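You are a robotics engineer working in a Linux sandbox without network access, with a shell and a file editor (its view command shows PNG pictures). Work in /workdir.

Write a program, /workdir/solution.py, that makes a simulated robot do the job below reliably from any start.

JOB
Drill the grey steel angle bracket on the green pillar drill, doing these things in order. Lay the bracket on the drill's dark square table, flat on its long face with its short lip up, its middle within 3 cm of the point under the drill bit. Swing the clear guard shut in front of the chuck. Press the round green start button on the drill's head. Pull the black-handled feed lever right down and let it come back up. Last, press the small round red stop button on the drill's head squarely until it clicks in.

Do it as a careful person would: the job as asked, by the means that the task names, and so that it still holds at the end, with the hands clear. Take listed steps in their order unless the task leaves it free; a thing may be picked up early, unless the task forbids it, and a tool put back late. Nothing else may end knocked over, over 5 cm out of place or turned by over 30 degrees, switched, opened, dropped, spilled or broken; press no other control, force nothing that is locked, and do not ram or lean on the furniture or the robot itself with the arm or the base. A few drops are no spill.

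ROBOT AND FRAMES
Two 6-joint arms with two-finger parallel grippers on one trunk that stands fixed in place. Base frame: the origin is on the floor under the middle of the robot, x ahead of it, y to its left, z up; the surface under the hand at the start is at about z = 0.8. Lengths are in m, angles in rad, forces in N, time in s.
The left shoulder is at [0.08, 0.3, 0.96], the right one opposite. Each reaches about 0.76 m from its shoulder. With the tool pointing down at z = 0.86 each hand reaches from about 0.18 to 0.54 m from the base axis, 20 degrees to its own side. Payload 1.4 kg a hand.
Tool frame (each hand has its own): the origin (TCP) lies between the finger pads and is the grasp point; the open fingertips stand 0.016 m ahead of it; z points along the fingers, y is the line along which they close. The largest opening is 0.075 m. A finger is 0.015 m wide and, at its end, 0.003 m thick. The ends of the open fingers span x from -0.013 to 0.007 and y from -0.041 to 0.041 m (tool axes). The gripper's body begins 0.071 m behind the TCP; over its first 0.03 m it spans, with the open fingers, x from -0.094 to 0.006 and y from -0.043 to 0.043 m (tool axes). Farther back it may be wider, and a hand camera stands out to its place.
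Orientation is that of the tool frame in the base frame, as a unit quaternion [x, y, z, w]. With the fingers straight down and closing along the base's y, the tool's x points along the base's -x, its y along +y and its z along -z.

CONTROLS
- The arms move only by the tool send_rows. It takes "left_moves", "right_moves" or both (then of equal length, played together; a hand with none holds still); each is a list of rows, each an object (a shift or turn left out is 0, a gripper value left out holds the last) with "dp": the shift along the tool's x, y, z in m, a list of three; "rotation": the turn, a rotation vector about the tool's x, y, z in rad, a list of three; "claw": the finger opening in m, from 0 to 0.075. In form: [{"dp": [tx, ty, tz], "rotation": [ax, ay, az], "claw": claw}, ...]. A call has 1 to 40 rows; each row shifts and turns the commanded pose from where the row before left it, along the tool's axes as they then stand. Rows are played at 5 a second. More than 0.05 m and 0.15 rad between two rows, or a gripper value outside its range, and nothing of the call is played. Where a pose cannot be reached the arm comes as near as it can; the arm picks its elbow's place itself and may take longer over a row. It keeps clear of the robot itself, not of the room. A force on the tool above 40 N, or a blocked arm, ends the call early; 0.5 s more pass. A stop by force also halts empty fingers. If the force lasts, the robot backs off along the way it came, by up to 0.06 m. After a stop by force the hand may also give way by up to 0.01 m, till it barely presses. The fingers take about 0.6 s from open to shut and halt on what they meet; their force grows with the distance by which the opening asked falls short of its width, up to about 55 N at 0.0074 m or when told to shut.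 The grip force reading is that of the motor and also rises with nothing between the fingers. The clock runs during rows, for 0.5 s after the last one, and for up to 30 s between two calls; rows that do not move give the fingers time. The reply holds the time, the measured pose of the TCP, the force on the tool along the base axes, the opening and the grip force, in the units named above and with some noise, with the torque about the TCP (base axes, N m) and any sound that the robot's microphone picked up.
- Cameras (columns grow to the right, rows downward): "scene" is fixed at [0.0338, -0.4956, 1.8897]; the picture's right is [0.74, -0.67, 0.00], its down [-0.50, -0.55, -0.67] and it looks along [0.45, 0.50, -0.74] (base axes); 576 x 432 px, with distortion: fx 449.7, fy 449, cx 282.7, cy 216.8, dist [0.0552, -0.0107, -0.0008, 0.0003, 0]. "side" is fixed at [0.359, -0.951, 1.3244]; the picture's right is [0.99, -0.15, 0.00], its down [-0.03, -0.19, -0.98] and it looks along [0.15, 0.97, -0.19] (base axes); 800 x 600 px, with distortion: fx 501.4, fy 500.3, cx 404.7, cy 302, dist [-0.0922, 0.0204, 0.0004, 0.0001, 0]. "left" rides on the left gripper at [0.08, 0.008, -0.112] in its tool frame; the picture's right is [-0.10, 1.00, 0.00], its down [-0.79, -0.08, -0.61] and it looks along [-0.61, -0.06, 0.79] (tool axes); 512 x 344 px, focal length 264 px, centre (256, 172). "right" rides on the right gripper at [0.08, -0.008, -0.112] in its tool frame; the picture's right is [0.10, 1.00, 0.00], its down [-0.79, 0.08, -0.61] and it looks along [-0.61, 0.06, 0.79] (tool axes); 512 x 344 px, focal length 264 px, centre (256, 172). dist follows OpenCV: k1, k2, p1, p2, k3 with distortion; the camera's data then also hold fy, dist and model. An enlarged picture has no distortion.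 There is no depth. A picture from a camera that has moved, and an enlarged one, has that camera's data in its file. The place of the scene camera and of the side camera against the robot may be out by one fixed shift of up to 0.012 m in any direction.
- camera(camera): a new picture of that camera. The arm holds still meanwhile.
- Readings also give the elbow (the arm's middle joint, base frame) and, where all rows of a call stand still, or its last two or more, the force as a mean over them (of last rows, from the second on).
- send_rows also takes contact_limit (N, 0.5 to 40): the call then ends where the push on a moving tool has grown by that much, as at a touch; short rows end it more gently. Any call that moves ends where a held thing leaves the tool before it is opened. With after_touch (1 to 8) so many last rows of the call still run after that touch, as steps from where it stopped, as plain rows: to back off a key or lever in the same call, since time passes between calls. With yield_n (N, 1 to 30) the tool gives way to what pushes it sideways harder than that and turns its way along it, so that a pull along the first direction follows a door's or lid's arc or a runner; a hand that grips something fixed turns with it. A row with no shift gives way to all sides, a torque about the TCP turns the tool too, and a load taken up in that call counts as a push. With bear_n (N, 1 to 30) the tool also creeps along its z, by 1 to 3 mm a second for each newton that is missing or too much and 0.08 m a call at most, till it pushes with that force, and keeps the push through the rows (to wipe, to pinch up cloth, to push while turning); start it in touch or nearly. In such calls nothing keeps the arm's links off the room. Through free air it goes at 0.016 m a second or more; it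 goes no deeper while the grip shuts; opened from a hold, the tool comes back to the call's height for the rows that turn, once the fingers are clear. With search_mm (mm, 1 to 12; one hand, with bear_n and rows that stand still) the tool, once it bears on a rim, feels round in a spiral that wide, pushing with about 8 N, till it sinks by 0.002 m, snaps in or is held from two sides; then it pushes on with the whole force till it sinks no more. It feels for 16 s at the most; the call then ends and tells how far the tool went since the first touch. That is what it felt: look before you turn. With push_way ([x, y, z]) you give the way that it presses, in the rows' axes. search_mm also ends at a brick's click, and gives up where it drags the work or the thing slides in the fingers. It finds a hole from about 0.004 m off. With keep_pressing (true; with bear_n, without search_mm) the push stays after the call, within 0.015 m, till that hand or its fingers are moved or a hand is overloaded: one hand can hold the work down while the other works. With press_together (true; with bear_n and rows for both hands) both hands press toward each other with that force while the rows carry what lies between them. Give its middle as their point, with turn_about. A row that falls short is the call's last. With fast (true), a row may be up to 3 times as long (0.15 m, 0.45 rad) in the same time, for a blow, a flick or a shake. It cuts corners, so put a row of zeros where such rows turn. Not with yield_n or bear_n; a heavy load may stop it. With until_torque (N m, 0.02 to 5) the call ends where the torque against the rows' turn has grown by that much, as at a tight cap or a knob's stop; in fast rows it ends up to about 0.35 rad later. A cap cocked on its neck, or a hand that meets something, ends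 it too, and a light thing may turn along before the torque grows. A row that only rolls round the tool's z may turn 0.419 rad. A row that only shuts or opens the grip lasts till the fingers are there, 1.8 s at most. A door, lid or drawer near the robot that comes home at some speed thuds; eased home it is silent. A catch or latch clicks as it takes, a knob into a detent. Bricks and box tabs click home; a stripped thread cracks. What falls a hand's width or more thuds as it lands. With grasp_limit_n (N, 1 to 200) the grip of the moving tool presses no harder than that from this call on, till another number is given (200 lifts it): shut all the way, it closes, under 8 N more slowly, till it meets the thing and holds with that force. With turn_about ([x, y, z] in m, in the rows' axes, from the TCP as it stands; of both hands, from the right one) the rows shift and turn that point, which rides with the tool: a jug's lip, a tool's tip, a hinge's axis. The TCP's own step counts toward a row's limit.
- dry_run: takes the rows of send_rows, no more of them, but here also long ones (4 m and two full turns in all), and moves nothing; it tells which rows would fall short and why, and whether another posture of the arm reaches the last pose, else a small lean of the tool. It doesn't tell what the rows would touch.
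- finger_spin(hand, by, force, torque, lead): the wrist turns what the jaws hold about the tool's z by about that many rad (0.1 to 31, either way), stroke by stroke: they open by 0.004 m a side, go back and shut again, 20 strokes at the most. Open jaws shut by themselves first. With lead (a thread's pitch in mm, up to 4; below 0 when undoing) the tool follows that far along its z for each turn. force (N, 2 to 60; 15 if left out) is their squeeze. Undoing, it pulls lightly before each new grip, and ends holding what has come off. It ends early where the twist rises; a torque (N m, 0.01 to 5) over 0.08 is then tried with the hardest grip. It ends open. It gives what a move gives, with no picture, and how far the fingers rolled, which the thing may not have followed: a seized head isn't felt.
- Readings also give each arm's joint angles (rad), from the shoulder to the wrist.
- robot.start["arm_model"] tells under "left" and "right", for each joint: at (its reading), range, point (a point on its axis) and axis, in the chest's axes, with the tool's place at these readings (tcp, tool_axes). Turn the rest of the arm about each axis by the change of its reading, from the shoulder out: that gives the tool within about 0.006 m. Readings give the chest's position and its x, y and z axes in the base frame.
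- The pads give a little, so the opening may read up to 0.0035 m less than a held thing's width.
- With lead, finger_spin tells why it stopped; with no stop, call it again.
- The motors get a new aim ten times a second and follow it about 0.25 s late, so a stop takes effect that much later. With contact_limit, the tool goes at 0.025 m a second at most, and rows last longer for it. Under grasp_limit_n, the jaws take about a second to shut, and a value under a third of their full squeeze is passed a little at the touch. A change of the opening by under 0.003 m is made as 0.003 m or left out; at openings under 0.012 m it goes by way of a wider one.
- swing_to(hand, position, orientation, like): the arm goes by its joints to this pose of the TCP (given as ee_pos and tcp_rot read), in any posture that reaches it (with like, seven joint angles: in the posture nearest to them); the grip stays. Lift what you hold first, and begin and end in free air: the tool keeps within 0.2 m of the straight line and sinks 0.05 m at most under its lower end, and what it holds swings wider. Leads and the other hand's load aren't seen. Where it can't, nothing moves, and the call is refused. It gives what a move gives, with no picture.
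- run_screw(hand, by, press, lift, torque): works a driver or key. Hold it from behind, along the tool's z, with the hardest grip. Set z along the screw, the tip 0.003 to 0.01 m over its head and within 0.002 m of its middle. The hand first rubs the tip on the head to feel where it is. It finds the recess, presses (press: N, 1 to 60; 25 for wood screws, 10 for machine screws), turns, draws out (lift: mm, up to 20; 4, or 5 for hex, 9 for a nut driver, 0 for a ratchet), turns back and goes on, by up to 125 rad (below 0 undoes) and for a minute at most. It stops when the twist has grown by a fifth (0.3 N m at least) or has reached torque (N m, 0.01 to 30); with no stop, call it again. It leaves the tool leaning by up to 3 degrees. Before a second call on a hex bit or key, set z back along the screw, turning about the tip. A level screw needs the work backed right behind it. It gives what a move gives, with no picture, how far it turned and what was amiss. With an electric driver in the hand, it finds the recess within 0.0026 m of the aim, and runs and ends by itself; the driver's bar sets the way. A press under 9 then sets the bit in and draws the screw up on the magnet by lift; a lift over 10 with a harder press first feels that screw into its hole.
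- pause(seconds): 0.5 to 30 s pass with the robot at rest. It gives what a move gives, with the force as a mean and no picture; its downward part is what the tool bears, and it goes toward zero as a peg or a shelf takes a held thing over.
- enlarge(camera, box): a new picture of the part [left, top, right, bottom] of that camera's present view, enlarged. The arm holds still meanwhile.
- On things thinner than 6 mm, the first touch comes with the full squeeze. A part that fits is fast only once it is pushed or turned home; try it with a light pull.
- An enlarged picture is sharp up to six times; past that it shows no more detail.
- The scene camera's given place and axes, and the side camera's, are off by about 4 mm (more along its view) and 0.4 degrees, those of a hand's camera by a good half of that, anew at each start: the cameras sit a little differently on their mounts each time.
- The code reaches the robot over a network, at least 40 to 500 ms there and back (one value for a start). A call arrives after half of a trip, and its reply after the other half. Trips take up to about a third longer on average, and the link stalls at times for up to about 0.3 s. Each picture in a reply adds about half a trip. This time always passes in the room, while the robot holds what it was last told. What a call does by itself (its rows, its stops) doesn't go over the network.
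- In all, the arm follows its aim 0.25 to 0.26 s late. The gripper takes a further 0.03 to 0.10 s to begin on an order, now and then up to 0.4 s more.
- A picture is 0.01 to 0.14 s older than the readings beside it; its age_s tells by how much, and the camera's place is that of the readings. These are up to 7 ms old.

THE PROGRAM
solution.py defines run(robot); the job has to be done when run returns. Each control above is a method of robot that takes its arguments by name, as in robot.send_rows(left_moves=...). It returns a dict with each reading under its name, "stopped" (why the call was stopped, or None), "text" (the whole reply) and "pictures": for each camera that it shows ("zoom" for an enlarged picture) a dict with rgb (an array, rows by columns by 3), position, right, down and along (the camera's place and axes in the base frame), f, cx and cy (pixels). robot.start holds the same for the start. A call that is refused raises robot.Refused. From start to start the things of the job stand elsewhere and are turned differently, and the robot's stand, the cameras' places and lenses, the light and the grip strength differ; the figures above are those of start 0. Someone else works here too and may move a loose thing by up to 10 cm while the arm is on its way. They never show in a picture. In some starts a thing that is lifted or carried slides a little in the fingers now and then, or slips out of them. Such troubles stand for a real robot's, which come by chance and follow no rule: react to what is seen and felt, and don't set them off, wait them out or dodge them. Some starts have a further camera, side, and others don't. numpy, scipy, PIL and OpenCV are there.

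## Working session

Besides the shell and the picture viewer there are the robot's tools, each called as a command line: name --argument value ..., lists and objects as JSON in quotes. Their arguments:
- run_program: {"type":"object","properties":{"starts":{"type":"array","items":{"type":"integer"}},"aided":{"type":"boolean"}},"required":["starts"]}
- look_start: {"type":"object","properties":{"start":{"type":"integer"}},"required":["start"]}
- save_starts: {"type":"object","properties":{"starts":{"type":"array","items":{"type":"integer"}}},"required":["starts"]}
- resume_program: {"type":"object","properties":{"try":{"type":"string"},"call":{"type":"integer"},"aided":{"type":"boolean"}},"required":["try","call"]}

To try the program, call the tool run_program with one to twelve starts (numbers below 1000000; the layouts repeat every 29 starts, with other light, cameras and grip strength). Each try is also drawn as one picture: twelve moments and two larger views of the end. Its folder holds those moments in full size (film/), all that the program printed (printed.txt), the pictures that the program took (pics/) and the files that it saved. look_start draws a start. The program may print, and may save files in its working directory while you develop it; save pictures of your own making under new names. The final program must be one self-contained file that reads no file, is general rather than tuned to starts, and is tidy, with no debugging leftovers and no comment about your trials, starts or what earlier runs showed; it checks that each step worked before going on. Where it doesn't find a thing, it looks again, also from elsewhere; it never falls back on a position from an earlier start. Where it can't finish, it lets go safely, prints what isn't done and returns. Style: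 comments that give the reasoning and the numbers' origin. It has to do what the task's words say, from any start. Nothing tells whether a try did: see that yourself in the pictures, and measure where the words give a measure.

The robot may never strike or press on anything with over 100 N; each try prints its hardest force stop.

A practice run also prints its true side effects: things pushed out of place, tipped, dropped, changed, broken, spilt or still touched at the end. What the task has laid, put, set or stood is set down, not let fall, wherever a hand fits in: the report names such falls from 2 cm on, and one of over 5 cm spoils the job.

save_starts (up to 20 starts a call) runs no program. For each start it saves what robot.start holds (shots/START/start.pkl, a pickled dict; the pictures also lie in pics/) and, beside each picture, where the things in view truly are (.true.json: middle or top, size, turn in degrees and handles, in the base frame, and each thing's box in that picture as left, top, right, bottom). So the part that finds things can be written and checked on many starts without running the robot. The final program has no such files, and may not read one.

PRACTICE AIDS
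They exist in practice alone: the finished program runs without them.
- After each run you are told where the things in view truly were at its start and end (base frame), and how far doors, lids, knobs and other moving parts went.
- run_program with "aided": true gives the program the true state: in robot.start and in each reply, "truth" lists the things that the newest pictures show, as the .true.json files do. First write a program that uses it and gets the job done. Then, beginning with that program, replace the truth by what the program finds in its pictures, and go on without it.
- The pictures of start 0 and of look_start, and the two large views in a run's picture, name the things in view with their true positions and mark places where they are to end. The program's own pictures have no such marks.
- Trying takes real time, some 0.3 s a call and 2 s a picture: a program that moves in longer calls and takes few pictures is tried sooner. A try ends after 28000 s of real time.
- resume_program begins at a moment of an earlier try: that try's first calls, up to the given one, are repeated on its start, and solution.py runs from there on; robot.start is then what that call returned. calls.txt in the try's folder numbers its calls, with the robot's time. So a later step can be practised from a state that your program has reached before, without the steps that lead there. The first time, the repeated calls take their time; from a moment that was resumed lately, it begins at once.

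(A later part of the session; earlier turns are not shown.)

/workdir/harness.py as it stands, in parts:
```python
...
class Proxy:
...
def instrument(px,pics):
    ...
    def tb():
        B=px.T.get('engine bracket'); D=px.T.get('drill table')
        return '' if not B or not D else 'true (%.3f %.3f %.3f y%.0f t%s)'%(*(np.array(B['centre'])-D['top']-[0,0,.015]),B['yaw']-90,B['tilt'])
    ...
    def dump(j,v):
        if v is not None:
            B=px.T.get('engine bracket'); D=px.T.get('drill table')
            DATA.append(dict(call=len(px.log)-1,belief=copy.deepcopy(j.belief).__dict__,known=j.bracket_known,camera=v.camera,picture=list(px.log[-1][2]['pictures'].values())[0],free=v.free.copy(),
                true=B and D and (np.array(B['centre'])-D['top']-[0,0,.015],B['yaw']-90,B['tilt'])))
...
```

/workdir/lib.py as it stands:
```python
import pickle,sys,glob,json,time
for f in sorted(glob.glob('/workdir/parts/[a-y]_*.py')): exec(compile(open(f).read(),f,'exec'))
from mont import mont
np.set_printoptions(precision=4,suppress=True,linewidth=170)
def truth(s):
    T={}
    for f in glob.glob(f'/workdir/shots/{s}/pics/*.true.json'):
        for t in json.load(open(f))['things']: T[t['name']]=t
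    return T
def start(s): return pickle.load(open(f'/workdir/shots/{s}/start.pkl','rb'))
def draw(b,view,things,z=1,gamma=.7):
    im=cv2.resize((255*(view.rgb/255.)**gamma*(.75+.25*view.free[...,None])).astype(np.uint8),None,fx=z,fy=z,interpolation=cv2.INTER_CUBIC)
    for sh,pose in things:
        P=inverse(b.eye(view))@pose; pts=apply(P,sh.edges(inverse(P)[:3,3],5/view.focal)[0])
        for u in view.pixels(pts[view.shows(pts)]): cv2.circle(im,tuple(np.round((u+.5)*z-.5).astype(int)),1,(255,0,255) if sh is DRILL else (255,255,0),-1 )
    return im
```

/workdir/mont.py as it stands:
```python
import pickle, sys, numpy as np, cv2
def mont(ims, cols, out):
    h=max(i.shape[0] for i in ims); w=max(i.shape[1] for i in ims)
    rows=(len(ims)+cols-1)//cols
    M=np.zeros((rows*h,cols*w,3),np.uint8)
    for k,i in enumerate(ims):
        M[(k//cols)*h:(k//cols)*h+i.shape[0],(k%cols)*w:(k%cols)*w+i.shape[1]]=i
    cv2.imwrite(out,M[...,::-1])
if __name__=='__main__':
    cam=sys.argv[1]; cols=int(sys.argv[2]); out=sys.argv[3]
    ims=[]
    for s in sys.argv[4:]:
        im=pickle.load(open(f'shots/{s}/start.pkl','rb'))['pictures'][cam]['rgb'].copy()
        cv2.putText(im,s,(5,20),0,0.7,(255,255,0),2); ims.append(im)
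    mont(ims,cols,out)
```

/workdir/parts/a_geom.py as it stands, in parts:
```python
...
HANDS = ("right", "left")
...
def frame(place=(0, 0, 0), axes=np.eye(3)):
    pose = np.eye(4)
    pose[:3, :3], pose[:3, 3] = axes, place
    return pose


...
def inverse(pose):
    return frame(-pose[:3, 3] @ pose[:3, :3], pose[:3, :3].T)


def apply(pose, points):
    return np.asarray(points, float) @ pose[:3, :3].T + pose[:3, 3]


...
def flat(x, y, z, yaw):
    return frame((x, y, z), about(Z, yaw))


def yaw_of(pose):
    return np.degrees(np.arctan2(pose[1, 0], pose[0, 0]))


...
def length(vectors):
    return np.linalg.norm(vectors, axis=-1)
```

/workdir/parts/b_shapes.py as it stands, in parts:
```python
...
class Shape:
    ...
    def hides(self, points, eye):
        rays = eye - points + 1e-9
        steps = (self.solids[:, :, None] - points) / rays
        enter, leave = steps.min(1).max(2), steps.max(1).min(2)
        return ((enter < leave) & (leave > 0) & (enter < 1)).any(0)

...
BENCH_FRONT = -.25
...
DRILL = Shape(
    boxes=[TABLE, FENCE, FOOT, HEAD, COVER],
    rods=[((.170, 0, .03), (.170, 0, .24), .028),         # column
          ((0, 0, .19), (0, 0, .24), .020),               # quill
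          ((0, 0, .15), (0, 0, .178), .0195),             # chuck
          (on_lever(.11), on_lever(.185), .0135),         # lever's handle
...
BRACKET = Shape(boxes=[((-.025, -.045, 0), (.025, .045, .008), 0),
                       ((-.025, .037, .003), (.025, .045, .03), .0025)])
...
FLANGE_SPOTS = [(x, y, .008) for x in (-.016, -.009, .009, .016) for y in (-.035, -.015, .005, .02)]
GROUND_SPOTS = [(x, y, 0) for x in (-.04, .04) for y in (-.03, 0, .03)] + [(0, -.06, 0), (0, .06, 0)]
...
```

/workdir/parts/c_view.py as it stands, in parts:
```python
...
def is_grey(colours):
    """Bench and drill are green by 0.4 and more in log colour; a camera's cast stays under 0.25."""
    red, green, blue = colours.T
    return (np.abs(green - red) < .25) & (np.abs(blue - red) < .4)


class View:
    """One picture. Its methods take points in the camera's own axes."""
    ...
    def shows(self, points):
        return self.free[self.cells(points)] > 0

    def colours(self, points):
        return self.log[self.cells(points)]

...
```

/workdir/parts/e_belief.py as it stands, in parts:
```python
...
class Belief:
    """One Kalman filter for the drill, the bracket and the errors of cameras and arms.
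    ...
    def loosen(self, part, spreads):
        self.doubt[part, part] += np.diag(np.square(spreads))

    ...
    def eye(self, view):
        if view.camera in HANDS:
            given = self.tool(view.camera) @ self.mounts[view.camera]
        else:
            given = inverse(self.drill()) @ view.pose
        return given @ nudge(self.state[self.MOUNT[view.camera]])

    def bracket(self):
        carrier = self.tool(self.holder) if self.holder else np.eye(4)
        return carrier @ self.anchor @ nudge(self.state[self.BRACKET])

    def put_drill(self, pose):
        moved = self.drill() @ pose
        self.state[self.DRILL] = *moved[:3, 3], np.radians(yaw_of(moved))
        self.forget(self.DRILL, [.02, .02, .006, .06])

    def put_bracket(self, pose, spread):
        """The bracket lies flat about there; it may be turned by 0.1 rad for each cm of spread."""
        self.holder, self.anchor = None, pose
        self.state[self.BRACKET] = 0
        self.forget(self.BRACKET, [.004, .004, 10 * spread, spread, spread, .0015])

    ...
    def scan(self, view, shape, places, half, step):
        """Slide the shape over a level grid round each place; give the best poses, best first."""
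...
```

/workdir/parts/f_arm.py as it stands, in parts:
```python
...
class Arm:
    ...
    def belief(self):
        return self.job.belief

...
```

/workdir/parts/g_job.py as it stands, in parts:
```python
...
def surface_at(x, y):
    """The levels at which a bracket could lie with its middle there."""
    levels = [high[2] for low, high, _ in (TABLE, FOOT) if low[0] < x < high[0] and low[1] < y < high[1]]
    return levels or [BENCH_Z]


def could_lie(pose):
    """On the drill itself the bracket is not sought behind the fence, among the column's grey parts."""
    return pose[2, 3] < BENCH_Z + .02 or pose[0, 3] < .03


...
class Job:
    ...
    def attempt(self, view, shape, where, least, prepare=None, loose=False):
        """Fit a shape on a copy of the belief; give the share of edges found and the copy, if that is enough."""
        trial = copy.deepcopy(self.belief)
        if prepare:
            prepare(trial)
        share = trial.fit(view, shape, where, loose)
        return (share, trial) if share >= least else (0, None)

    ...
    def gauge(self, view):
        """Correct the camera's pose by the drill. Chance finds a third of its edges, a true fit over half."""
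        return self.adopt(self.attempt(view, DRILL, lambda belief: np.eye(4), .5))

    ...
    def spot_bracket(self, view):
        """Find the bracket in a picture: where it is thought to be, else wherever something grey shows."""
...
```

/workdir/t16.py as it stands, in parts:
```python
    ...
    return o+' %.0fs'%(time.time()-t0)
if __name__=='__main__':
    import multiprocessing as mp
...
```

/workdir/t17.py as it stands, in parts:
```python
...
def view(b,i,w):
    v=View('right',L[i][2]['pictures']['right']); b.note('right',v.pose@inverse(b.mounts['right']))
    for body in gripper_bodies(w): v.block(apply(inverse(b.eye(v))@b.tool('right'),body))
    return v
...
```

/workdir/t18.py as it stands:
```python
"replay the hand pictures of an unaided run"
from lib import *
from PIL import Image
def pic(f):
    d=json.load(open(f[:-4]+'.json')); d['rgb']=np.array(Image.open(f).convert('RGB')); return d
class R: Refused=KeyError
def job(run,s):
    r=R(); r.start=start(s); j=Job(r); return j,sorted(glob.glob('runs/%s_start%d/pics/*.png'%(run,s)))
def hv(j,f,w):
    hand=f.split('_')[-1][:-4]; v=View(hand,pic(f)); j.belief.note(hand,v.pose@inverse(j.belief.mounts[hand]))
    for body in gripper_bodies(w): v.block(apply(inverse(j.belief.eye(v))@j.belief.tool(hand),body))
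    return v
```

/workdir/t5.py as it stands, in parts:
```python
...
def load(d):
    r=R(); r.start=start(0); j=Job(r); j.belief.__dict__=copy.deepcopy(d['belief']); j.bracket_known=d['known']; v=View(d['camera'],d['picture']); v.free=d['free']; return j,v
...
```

```bash
cd /workdir && cat > t19.py <<'E'
from t18 import *
j,F=job('044',2908); D=np.array(truth(2908)['drill table']['top']); j.belief.put_drill(frame(D-j.belief.state[:3]))
j.gauge(View('scene',j.robot.start['pictures']['scene']))
ims=[]
ba=Job.bracket_attempt
def dbg(self,view,pose):
    def prepare(b): b.put_bracket(pose,.008); b.loosen(Belief.SHIFT[view.camera],[.002]*3)
    q,t=self.attempt(view,BRACKET,Belief.bracket,0,prepare,loose=True)
    P=inverse(t.eye(view))@t.bracket(); fl,gr=(view.colours(s[view.shows(s)]) for s in (apply(P,FLANGE_SPOTS),apply(P,GROUND_SPOTS)))
    if q>.6: print('    q%.2f'%q,t.bracket()[:3,3].round(3),round(yaw_of(t.bracket())),'grey',is_grey(fl).mean(),np.median(fl,0).round(2),np.median(gr,0).round(2),gr[:,0].round(2))
    return ba(self,view,pose)
Job.bracket_attempt=dbg
for n,w in ((12,.075),(15,.075),(55,.036),(60,.046),(62,.046),(67,.056),(70,.056)):
    f=[f for f in F if '/%03d_'%n in f][0]; v=hv(j,f,w); print(n,j.gauge(v))
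    if n>50: j.belief.put_bracket(flat(-.06,0,0,0),.005); j.bracket_known=True; print('  spot',j.spot_bracket(v))
E
OMP_NUM_THREADS=1 python3 t19.py | cut -c1-200
```

```text
12 True
15 True
55 True
    q0.95 [-0.06  -0.004  0.   ] -1 grey 1.0 [5.46 5.44 5.43] [5.3  5.28 5.27] [5.15 5.27 5.33 5.46 5.35 5.33 4.88 4.94]
    q0.87 [-0.059 -0.004  0.   ] 179 grey 1.0 [5.44 5.42 5.41] [5.29 5.27 5.26] [5.33 5.48 5.46 5.33 5.24 5.15 4.95 4.88]
    q0.95 [-0.06  -0.004  0.   ] -1 grey 1.0 [5.46 5.44 5.43] [5.3  5.28 5.27] [5.15 5.27 5.33 5.46 5.35 5.33 4.88 4.94]
    q0.87 [-0.059 -0.004  0.   ] 179 grey 1.0 [5.44 5.42 5.41] [5.29 5.27 5.26] [5.33 5.48 5.46 5.33 5.24 5.15 4.95 4.88]
    q0.95 [-0.06  -0.004  0.   ] -1 grey 1.0 [5.46 5.44 5.43] [5.3  5.28 5.27] [5.15 5.27 5.33 5.46 5.35 5.33 4.88 4.94]
    q0.87 [-0.059 -0.004  0.   ] 179 grey 1.0 [5.44 5.42 5.41] [5.29 5.27 5.26] [5.33 5.48 5.46 5.33 5.24 5.15 4.95 4.88]
    q0.87 [-0.059 -0.004  0.   ] 179 grey 1.0 [5.44 5.42 5.41] [5.29 5.27 5.26] [5.33 5.48 5.46 5.33 5.24 5.15 4.95 4.88]
    q0.95 [-0.06  -0.004  0.   ] -1 grey 1.0 [5.46 5.44 5.43] [5.3  5.28 5.27] [5.15 5.27 5.33 5.46 5.35 5.33 4.88 4.94]
    q0.95 [-0.06  -0.004  0.   ] -1 grey 1.0 [5.46 5.44 5.43] [5.3  5.28 5.27] [5.15 5.27 5.33 5.46 5.35 5.33 4.88 4.94]
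    q0.88 [-0.059 -0.004  0.   ] 179 grey 1.0 [5.44 5.42 5.41] [5.29 5.27 5.26] [5.33 5.48 5.46 5.33 5.24 5.15 4.95 4.88]
    q0.87 [-0.059 -0.004  0.   ] 179 grey 1.0 [5.44 5.42 5.41] [5.29 5.27 5.26] [5.33 5.48 5.46 5.33 5.24 5.15 4.95 4.88]
    q0.95 [-0.06  -0.004  0.   ] -1 grey 1.0 [5.46 5.44 5.43] [5.3  5.28 5.27] [5.15 5.27 5.33 5.46 5.35 5.33 4.88 4.94]
  spot False
60 True
    q1.00 [-0.06  -0.003  0.   ] 0 grey 1.0 [5.52 5.49 5.49] [5.15 5.15 5.14] [5.14 5.14 5.16 5.24 5.17 5.23 4.87 4.96]
    q0.92 [-0.059 -0.003  0.   ] -180 grey 1.0 [5.49 5.46 5.46] [5.15 5.14 5.14] [5.23 5.17 5.24 5.15 5.14 5.14 4.97 4.87]
  spot True
62 True
    q0.98 [-0.06  -0.003  0.   ] 0 grey 1.0 [5.48 5.45 5.45] [5.24 5.22 5.21] [5.18 5.25 5.34 5.42 5.4  5.22 4.9  4.97]
    q0.88 [-0.059 -0.003  0.   ] 180 grey 1.0 [5.46 5.43 5.42] [5.23 5.21 5.2 ] [5.21 5.4  5.42 5.34 5.25 5.18 4.97 4.9 ]
    q0.98 [-0.06  -0.003  0.   ] 0 grey 1.0 [5.48 5.45 5.45] [5.24 5.22 5.21] [5.18 5.25 5.34 5.42 5.4  5.22 4.9  4.97]
    q0.87 [-0.059 -0.003  0.   ] 180 grey 1.0 [5.46 5.43 5.42] [5.23 5.21 5.2 ] [5.21 5.4  5.42 5.34 5.25 5.18 4.97 4.9 ]
    q0.98 [-0.06  -0.003  0.   ] 0 grey 1.0 [5.48 5.45 5.45] [5.24 5.22 5.21] [5.18 5.25 5.34 5.42 5.4  5.22 4.9  4.97]
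    q0.88 [-0.059 -0.003  0.   ] 180 grey 1.0 [5.46 5.43 5.42] [5.23 5.21 5.2 ] [5.21 5.4  5.42 5.34 5.25 5.18 4.97 4.9 ]
    q0.88 [-0.059 -0.003  0.   ] 180 grey 1.0 [5.46 5.43 5.42] [5.23 5.21 5.2 ] [5.21 5.4  5.42 5.34 5.25 5.18 4.97 4.9 ]
    q0.98 [-0.06  -0.003  0.   ] 0 grey 1.0 [5.48 5.45 5.45] [5.24 5.22 5.21] [5.18 5.25 5.34 5.42 5.4  5.22 4.9  4.97]
    q0.87 [-0.059 -0.003  0.   ] 180 grey 1.0 [5.46 5.43 5.42] [5.23 5.21 5.2 ] [5.21 5.4  5.42 5.34 5.25 5.18 4.97 4.9 ]
    q0.98 [-0.06  -0.003  0.   ] 0 grey 1.0 [5.48 5.45 5.45] [5.24 5.22 5.21] [5.18 5.25 5.34 5.42 5.4  5.22 4.9  4.97]
    q0.98 [-0.06  -0.003  0.   ] 0 grey 1.0 [5.48 5.45 5.45] [5.23 5.21 5.2 ] [5.18 5.25 5.34 5.42 5.4  5.21 4.9  4.97]
    q0.87 [-0.059 -0.003  0.   ] 180 grey 1.0 [5.46 5.43 5.42] [5.23 5.21 5.2 ] [5.21 5.4  5.42 5.34 5.25 5.18 4.97 4.9 ]
  spot False
67 True
    q1.00 [-0.06  -0.002  0.   ] 0 grey 1.0 [5.53 5.51 5.5 ] [5.17 5.16 5.14] [5.16 5.13 5.21 5.18 5.37 5.29 4.89 4.99]
    q0.89 [-0.059 -0.003  0.   ] -180 grey 1.0 [5.5  5.48 5.47] [5.18 5.18 5.16] [5.29 5.37 5.47 5.2  5.13 5.16 4.99 4.89]
  spot True
70 True
    q0.98 [-0.06  -0.003  0.   ] 0 grey 1.0 [5.51 5.48 5.47] [5.31 5.3  5.28] [5.19 5.3  5.35 5.35 5.38 5.32 4.94 5.01]
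    q0.88 [-0.059 -0.003  0.   ] 180 grey 1.0 [5.49 5.46 5.45] [5.3  5.28 5.27] [5.32 5.38 5.35 5.35 5.28 5.2  5.04 4.94]
    q0.98 [-0.06  -0.003  0.   ] 0 grey 1.0 [5.51 5.48 5.47] [5.31 5.3  5.28] [5.19 5.3  5.35 5.35 5.38 5.32 4.94 5.01]
    q0.89 [-0.059 -0.003  0.   ] 179 grey 1.0 [5.49 5.47 5.46] [5.3  5.28 5.27] [5.32 5.38 5.35 5.35 5.28 5.2  5.04 4.94]
    q0.98 [-0.06  -0.003  0.   ] 0 grey 1.0 [5.51 5.48 5.47] [5.31 5.3  5.28] [5.19 5.3  5.35 5.35 5.38 5.32 4.94 5.01]
    q0.88 [-0.059 -0.003  0.   ] 179 grey 1.0 [5.49 5.46 5.45] [5.3  5.28 5.27] [5.32 5.38 5.35 5.35 5.28 5.2  5.04 4.94]
    q0.88 [-0.059 -0.003  0.   ] 179 grey 1.0 [5.49 5.46 5.45] [5.3  5.28 5.27] [5.32 5.38 5.35 5.35 5.28 5.2  5.04 4.94]
    q0.98 [-0.06  -0.003  0.   ] 0 grey 1.0 [5.51 5.48 5.47] [5.31 5.3  5.28] [5.19 5.3  5.35 5.35 5.38 5.32 4.94 5.01]
    q0.89 [-0.059 -0.003  0.   ] 179 grey 1.0 [5.49 5.47 5.46] [5.3  5.28 5.27] [5.32 5.38 5.35 5.35 5.28 5.2  5.04 4.94]
    q0.98 [-0.06  -0.003  0.   ] 0 grey 1.0 [5.51 5.48 5.47] [5.31 5.3  5.28] [5.19 5.3  5.35 5.35 5.38 5.32 4.94 5.01]
    q0.98 [-0.06  -0.003  0.   ] 0 grey 1.0 [5.51 5.48 5.47] [5.31 5.3  5.28] [5.19 5.3  5.35 5.35 5.38 5.32 4.94 5.01]
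    q0.89 [-0.059 -0.003  0.   ] 179 grey 1.0 [5.49 5.46 5.45] [5.3  5.28 5.27] [5.32 5.38 5.35 5.35 5.28 5.2  5.04 4.94]
  spot False
```

```bash
cd /workdir && cat > t20.py <<'E'
from lib import *
import multiprocessing as mp
class R: Refused=KeyError
ST=start(0)
def feats(view,t):
    P=inverse(t.eye(view))@t.bracket(); eye=inverse(P)[:3,3]; G=np.array(GROUND_SPOTS,float)
    fl=apply(P,FLANGE_SPOTS); fl=view.colours(fl[view.shows(fl)])
    g=apply(P,G); sh=view.shows(g); hid=BRACKET.hides(G,eye); c=view.colours(g)[:,0]
    if len(fl)<7 or (sh&~hid).sum()<1: return None
    f=np.median(fl[:,0])
    return is_grey(fl).mean(),f-np.median(c[sh]),f-np.median(c[sh&~hid]),f-np.percentile(c[sh&~hid],25)
def one(a):
    f,i=a; d=pickle.load(open(f,'rb'))[i]
    if not d['true'] or d['true'][2]>5: return []
    r=R(); r.start=ST; j=Job(r); j.belief.__dict__.update(d['belief']); view=View(d['camera'],d['picture']); view.free=d['free']
    true=flat(*d['true'][0],d['true'][1]); o=[]
    def att(pose,tag):
        def prepare(b):
            b.put_bracket(pose,.008)
            if view.camera in HANDS: b.loosen(Belief.SHIFT[view.camera],[.002]*3)
        q,t=j.attempt(view,BRACKET,Belief.bracket,.72,prepare,loose=True)
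        if t and could_lie(t.bracket()):
            x=feats(view,t)
            if x: o.append((f,i,view.camera,tag,q,length((t.bracket()-true)[:3,3]),t.bracket()[:3,3].round(3),*x))
    att(true,'true')
    eye=j.belief.eye(view)
    spots=np.array([(x,y,z+.008) for x in np.arange(BENCH_FRONT,.25,.03) for y in np.arange(-.47,.3,.03) for z in surface_at(x,y)])
    seen=apply(inverse(eye),spots); spots=spots[view.shows(seen)&is_grey(view.colours(seen))&~DRILL.hides(spots,eye[:3,3])]
    places=[flat(x,y,z-.008,yaw) for x,y,z in spots for yaw in range(0,360,12)]
    poses=j.belief.scan(view,BRACKET,list(filter(could_lie,places)),.016,.004)
    def grey(p):
        fl=apply(inverse(eye)@p,FLANGE_SPOTS); fl=view.colours(fl[view.shows(fl)]); return len(fl)>6 and is_grey(fl).mean()>.6
    for p in [p for p in poses[:300] if length((p-true)[:3,3])>.05 and grey(p)][:4]: att(p,'false')
    return o
if __name__=='__main__':
    A=[(f,i) for f in sorted(glob.glob('runs/0[23][0-9]_*/spots.pkl')) if f[5:8]>='021' for i in range(len(pickle.load(open(f,'rb'))))]
    print(len(A)); O=sum(mp.Pool(2).map(one,A,4),[]); pickle.dump(O,open('t20.pkl','wb'))
E
OMP_NUM_THREADS=1 timeout 570 python3 t20.py
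```

```text
457
```

```bash
cd /workdir; cat t20.py; cat t19.py; grep -n "looks_like_steel\|GROUND_SPOTS\|missed_at" parts/*.py
```

```text
from lib import *
import multiprocessing as mp
class R: Refused=KeyError
ST=start(0)
def feats(view,t):
    P=inverse(t.eye(view))@t.bracket(); eye=inverse(P)[:3,3]; G=np.array(GROUND_SPOTS,float)
    fl=apply(P,FLANGE_SPOTS); fl=view.colours(fl[view.shows(fl)])
    g=apply(P,G); sh=view.shows(g); hid=BRACKET.hides(G,eye); c=view.colours(g)[:,0]
    if len(fl)<7 or (sh&~hid).sum()<1: return None
    f=np.median(fl[:,0])
    return is_grey(fl).mean(),f-np.median(c[sh]),f-np.median(c[sh&~hid]),f-np.percentile(c[sh&~hid],25)
def one(a):
    f,i=a; d=pickle.load(open(f,'rb'))[i]
    if not d['true'] or d['true'][2]>5: return []
    r=R(); r.start=ST; j=Job(r); j.belief.__dict__.update(d['belief']); view=View(d['camera'],d['picture']); view.free=d['free']
    true=flat(*d['true'][0],d['true'][1]); o=[]
    def att(pose,tag):
        def prepare(b):
            b.put_bracket(pose,.008)
            if view.camera in HANDS: b.loosen(Belief.SHIFT[view.camera],[.002]*3)
        q,t=j.attempt(view,BRACKET,Belief.bracket,.72,prepare,loose=True)
        if t and could_lie(t.bracket()):
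            x=feats(view,t)
            if x: o.append((f,i,view.camera,tag,q,length((t.bracket()-true)[:3,3]),t.bracket()[:3,3].round(3),*x))
    att(true,'true')
    eye=j.belief.eye(view)
    spots=np.array([(x,y,z+.008) for x in np.arange(BENCH_FRONT,.25,.03) for y in np.arange(-.47,.3,.03) for z in surface_at(x,y)])
    seen=apply(inverse(eye),spots); spots=spots[view.shows(seen)&is_grey(view.colours(seen))&~DRILL.hides(spots,eye[:3,3])]
    places=[flat(x,y,z-.008,yaw) for x,y,z in spots for yaw in range(0,360,12)]
    poses=j.belief.scan(view,BRACKET,list(filter(could_lie,places)),.016,.004)
    def grey(p):
        fl=apply(inverse(eye)@p,FLANGE_SPOTS); fl=view.colours(fl[view.shows(fl)]); return len(fl)>6 and is_grey(fl).mean()>.6
    for p in [p for p in poses[:300] if length((p-true)[:3,3])>.05 and grey(p)][:4]: att(p,'false')
    return o
if __name__=='__main__':
    A=[(f,i) for f in sorted(glob.glob('runs/0[23][0-9]_*/spots.pkl')) if f[5:8]>='021' for i in range(len(pickle.load(open(f,'rb'))))]
    print(len(A)); O=sum(mp.Pool(2).map(one,A,4),[]); pickle.dump(O,open('t20.pkl','wb'))
from t18 import *
j,F=job('044',2908); D=np.array(truth(2908)['drill table']['top']); j.belief.put_drill(frame(D-j.belief.state[:3]))
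j.gauge(View('scene',j.robot.start['pictures']['scene']))
ims=[]
ba=Job.bracket_attempt
def dbg(self,view,pose):
    def prepare(b): b.put_bracket(pose,.008); b.loosen(Belief.SHIFT[view.camera],[.002]*3)
    q,t=self.attempt(view,BRACKET,Belief.bracket,0,prepare,loose=True)
    P=inverse(t.eye(view))@t.bracket(); fl,gr=(view.colours(s[view.shows(s)]) for s in (apply(P,FLANGE_SPOTS),apply(P,GROUND_SPOTS)))
    if q>.6: print('    q%.2f'%q,t.bracket()[:3,3].round(3),round(yaw_of(t.bracket())),'grey',is_grey(fl).mean(),np.median(fl,0).round(2),np.median(gr,0).round(2),gr[:,0].round(2))
    return ba(self,view,pose)
Job.bracket_attempt=dbg
for n,w in ((12,.075),(15,.075),(55,.036),(60,.046),(62,.046),(67,.056),(70,.056)):
    f=[f for f in F if '/%03d_'%n in f][0]; v=hv(j,f,w); print(n,j.gauge(v))
    if n>50: j.belief.put_bracket(flat(-.06,0,0,0),.005); j.bracket_known=True; print('  spot',j.spot_bracket(v))
parts/b_shapes.py:129:GROUND_SPOTS = [(x, y, 0) for x in (-.04, .04) for y in (-.03, 0, .03)] + [(0, -.06, 0), (0, .06, 0)]
parts/g_job.py:81:def looks_like_steel(view, pose, share=.8):
parts/g_job.py:87:                      for spots in (apply(pose, FLANGE_SPOTS), apply(pose, GROUND_SPOTS)))
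parts/g_job.py:101:        self.missed_at = None       # where the bracket was last looked for in vain
parts/g_job.py:220:        if trial and could_lie(trial.bracket()) and looks_like_steel(view, inverse(trial.eye(view)) @ trial.bracket()):
parts/g_job.py:245:            for pose in [pose for pose in poses[:200] if looks_like_steel(view, inverse(eye) @ pose, .6)][:5]:
parts/g_job.py:301:        if self.missed_at is None or self.moved(self.missed_at) > .012:
parts/g_job.py:302:            self.missed_at = self.lying()
```

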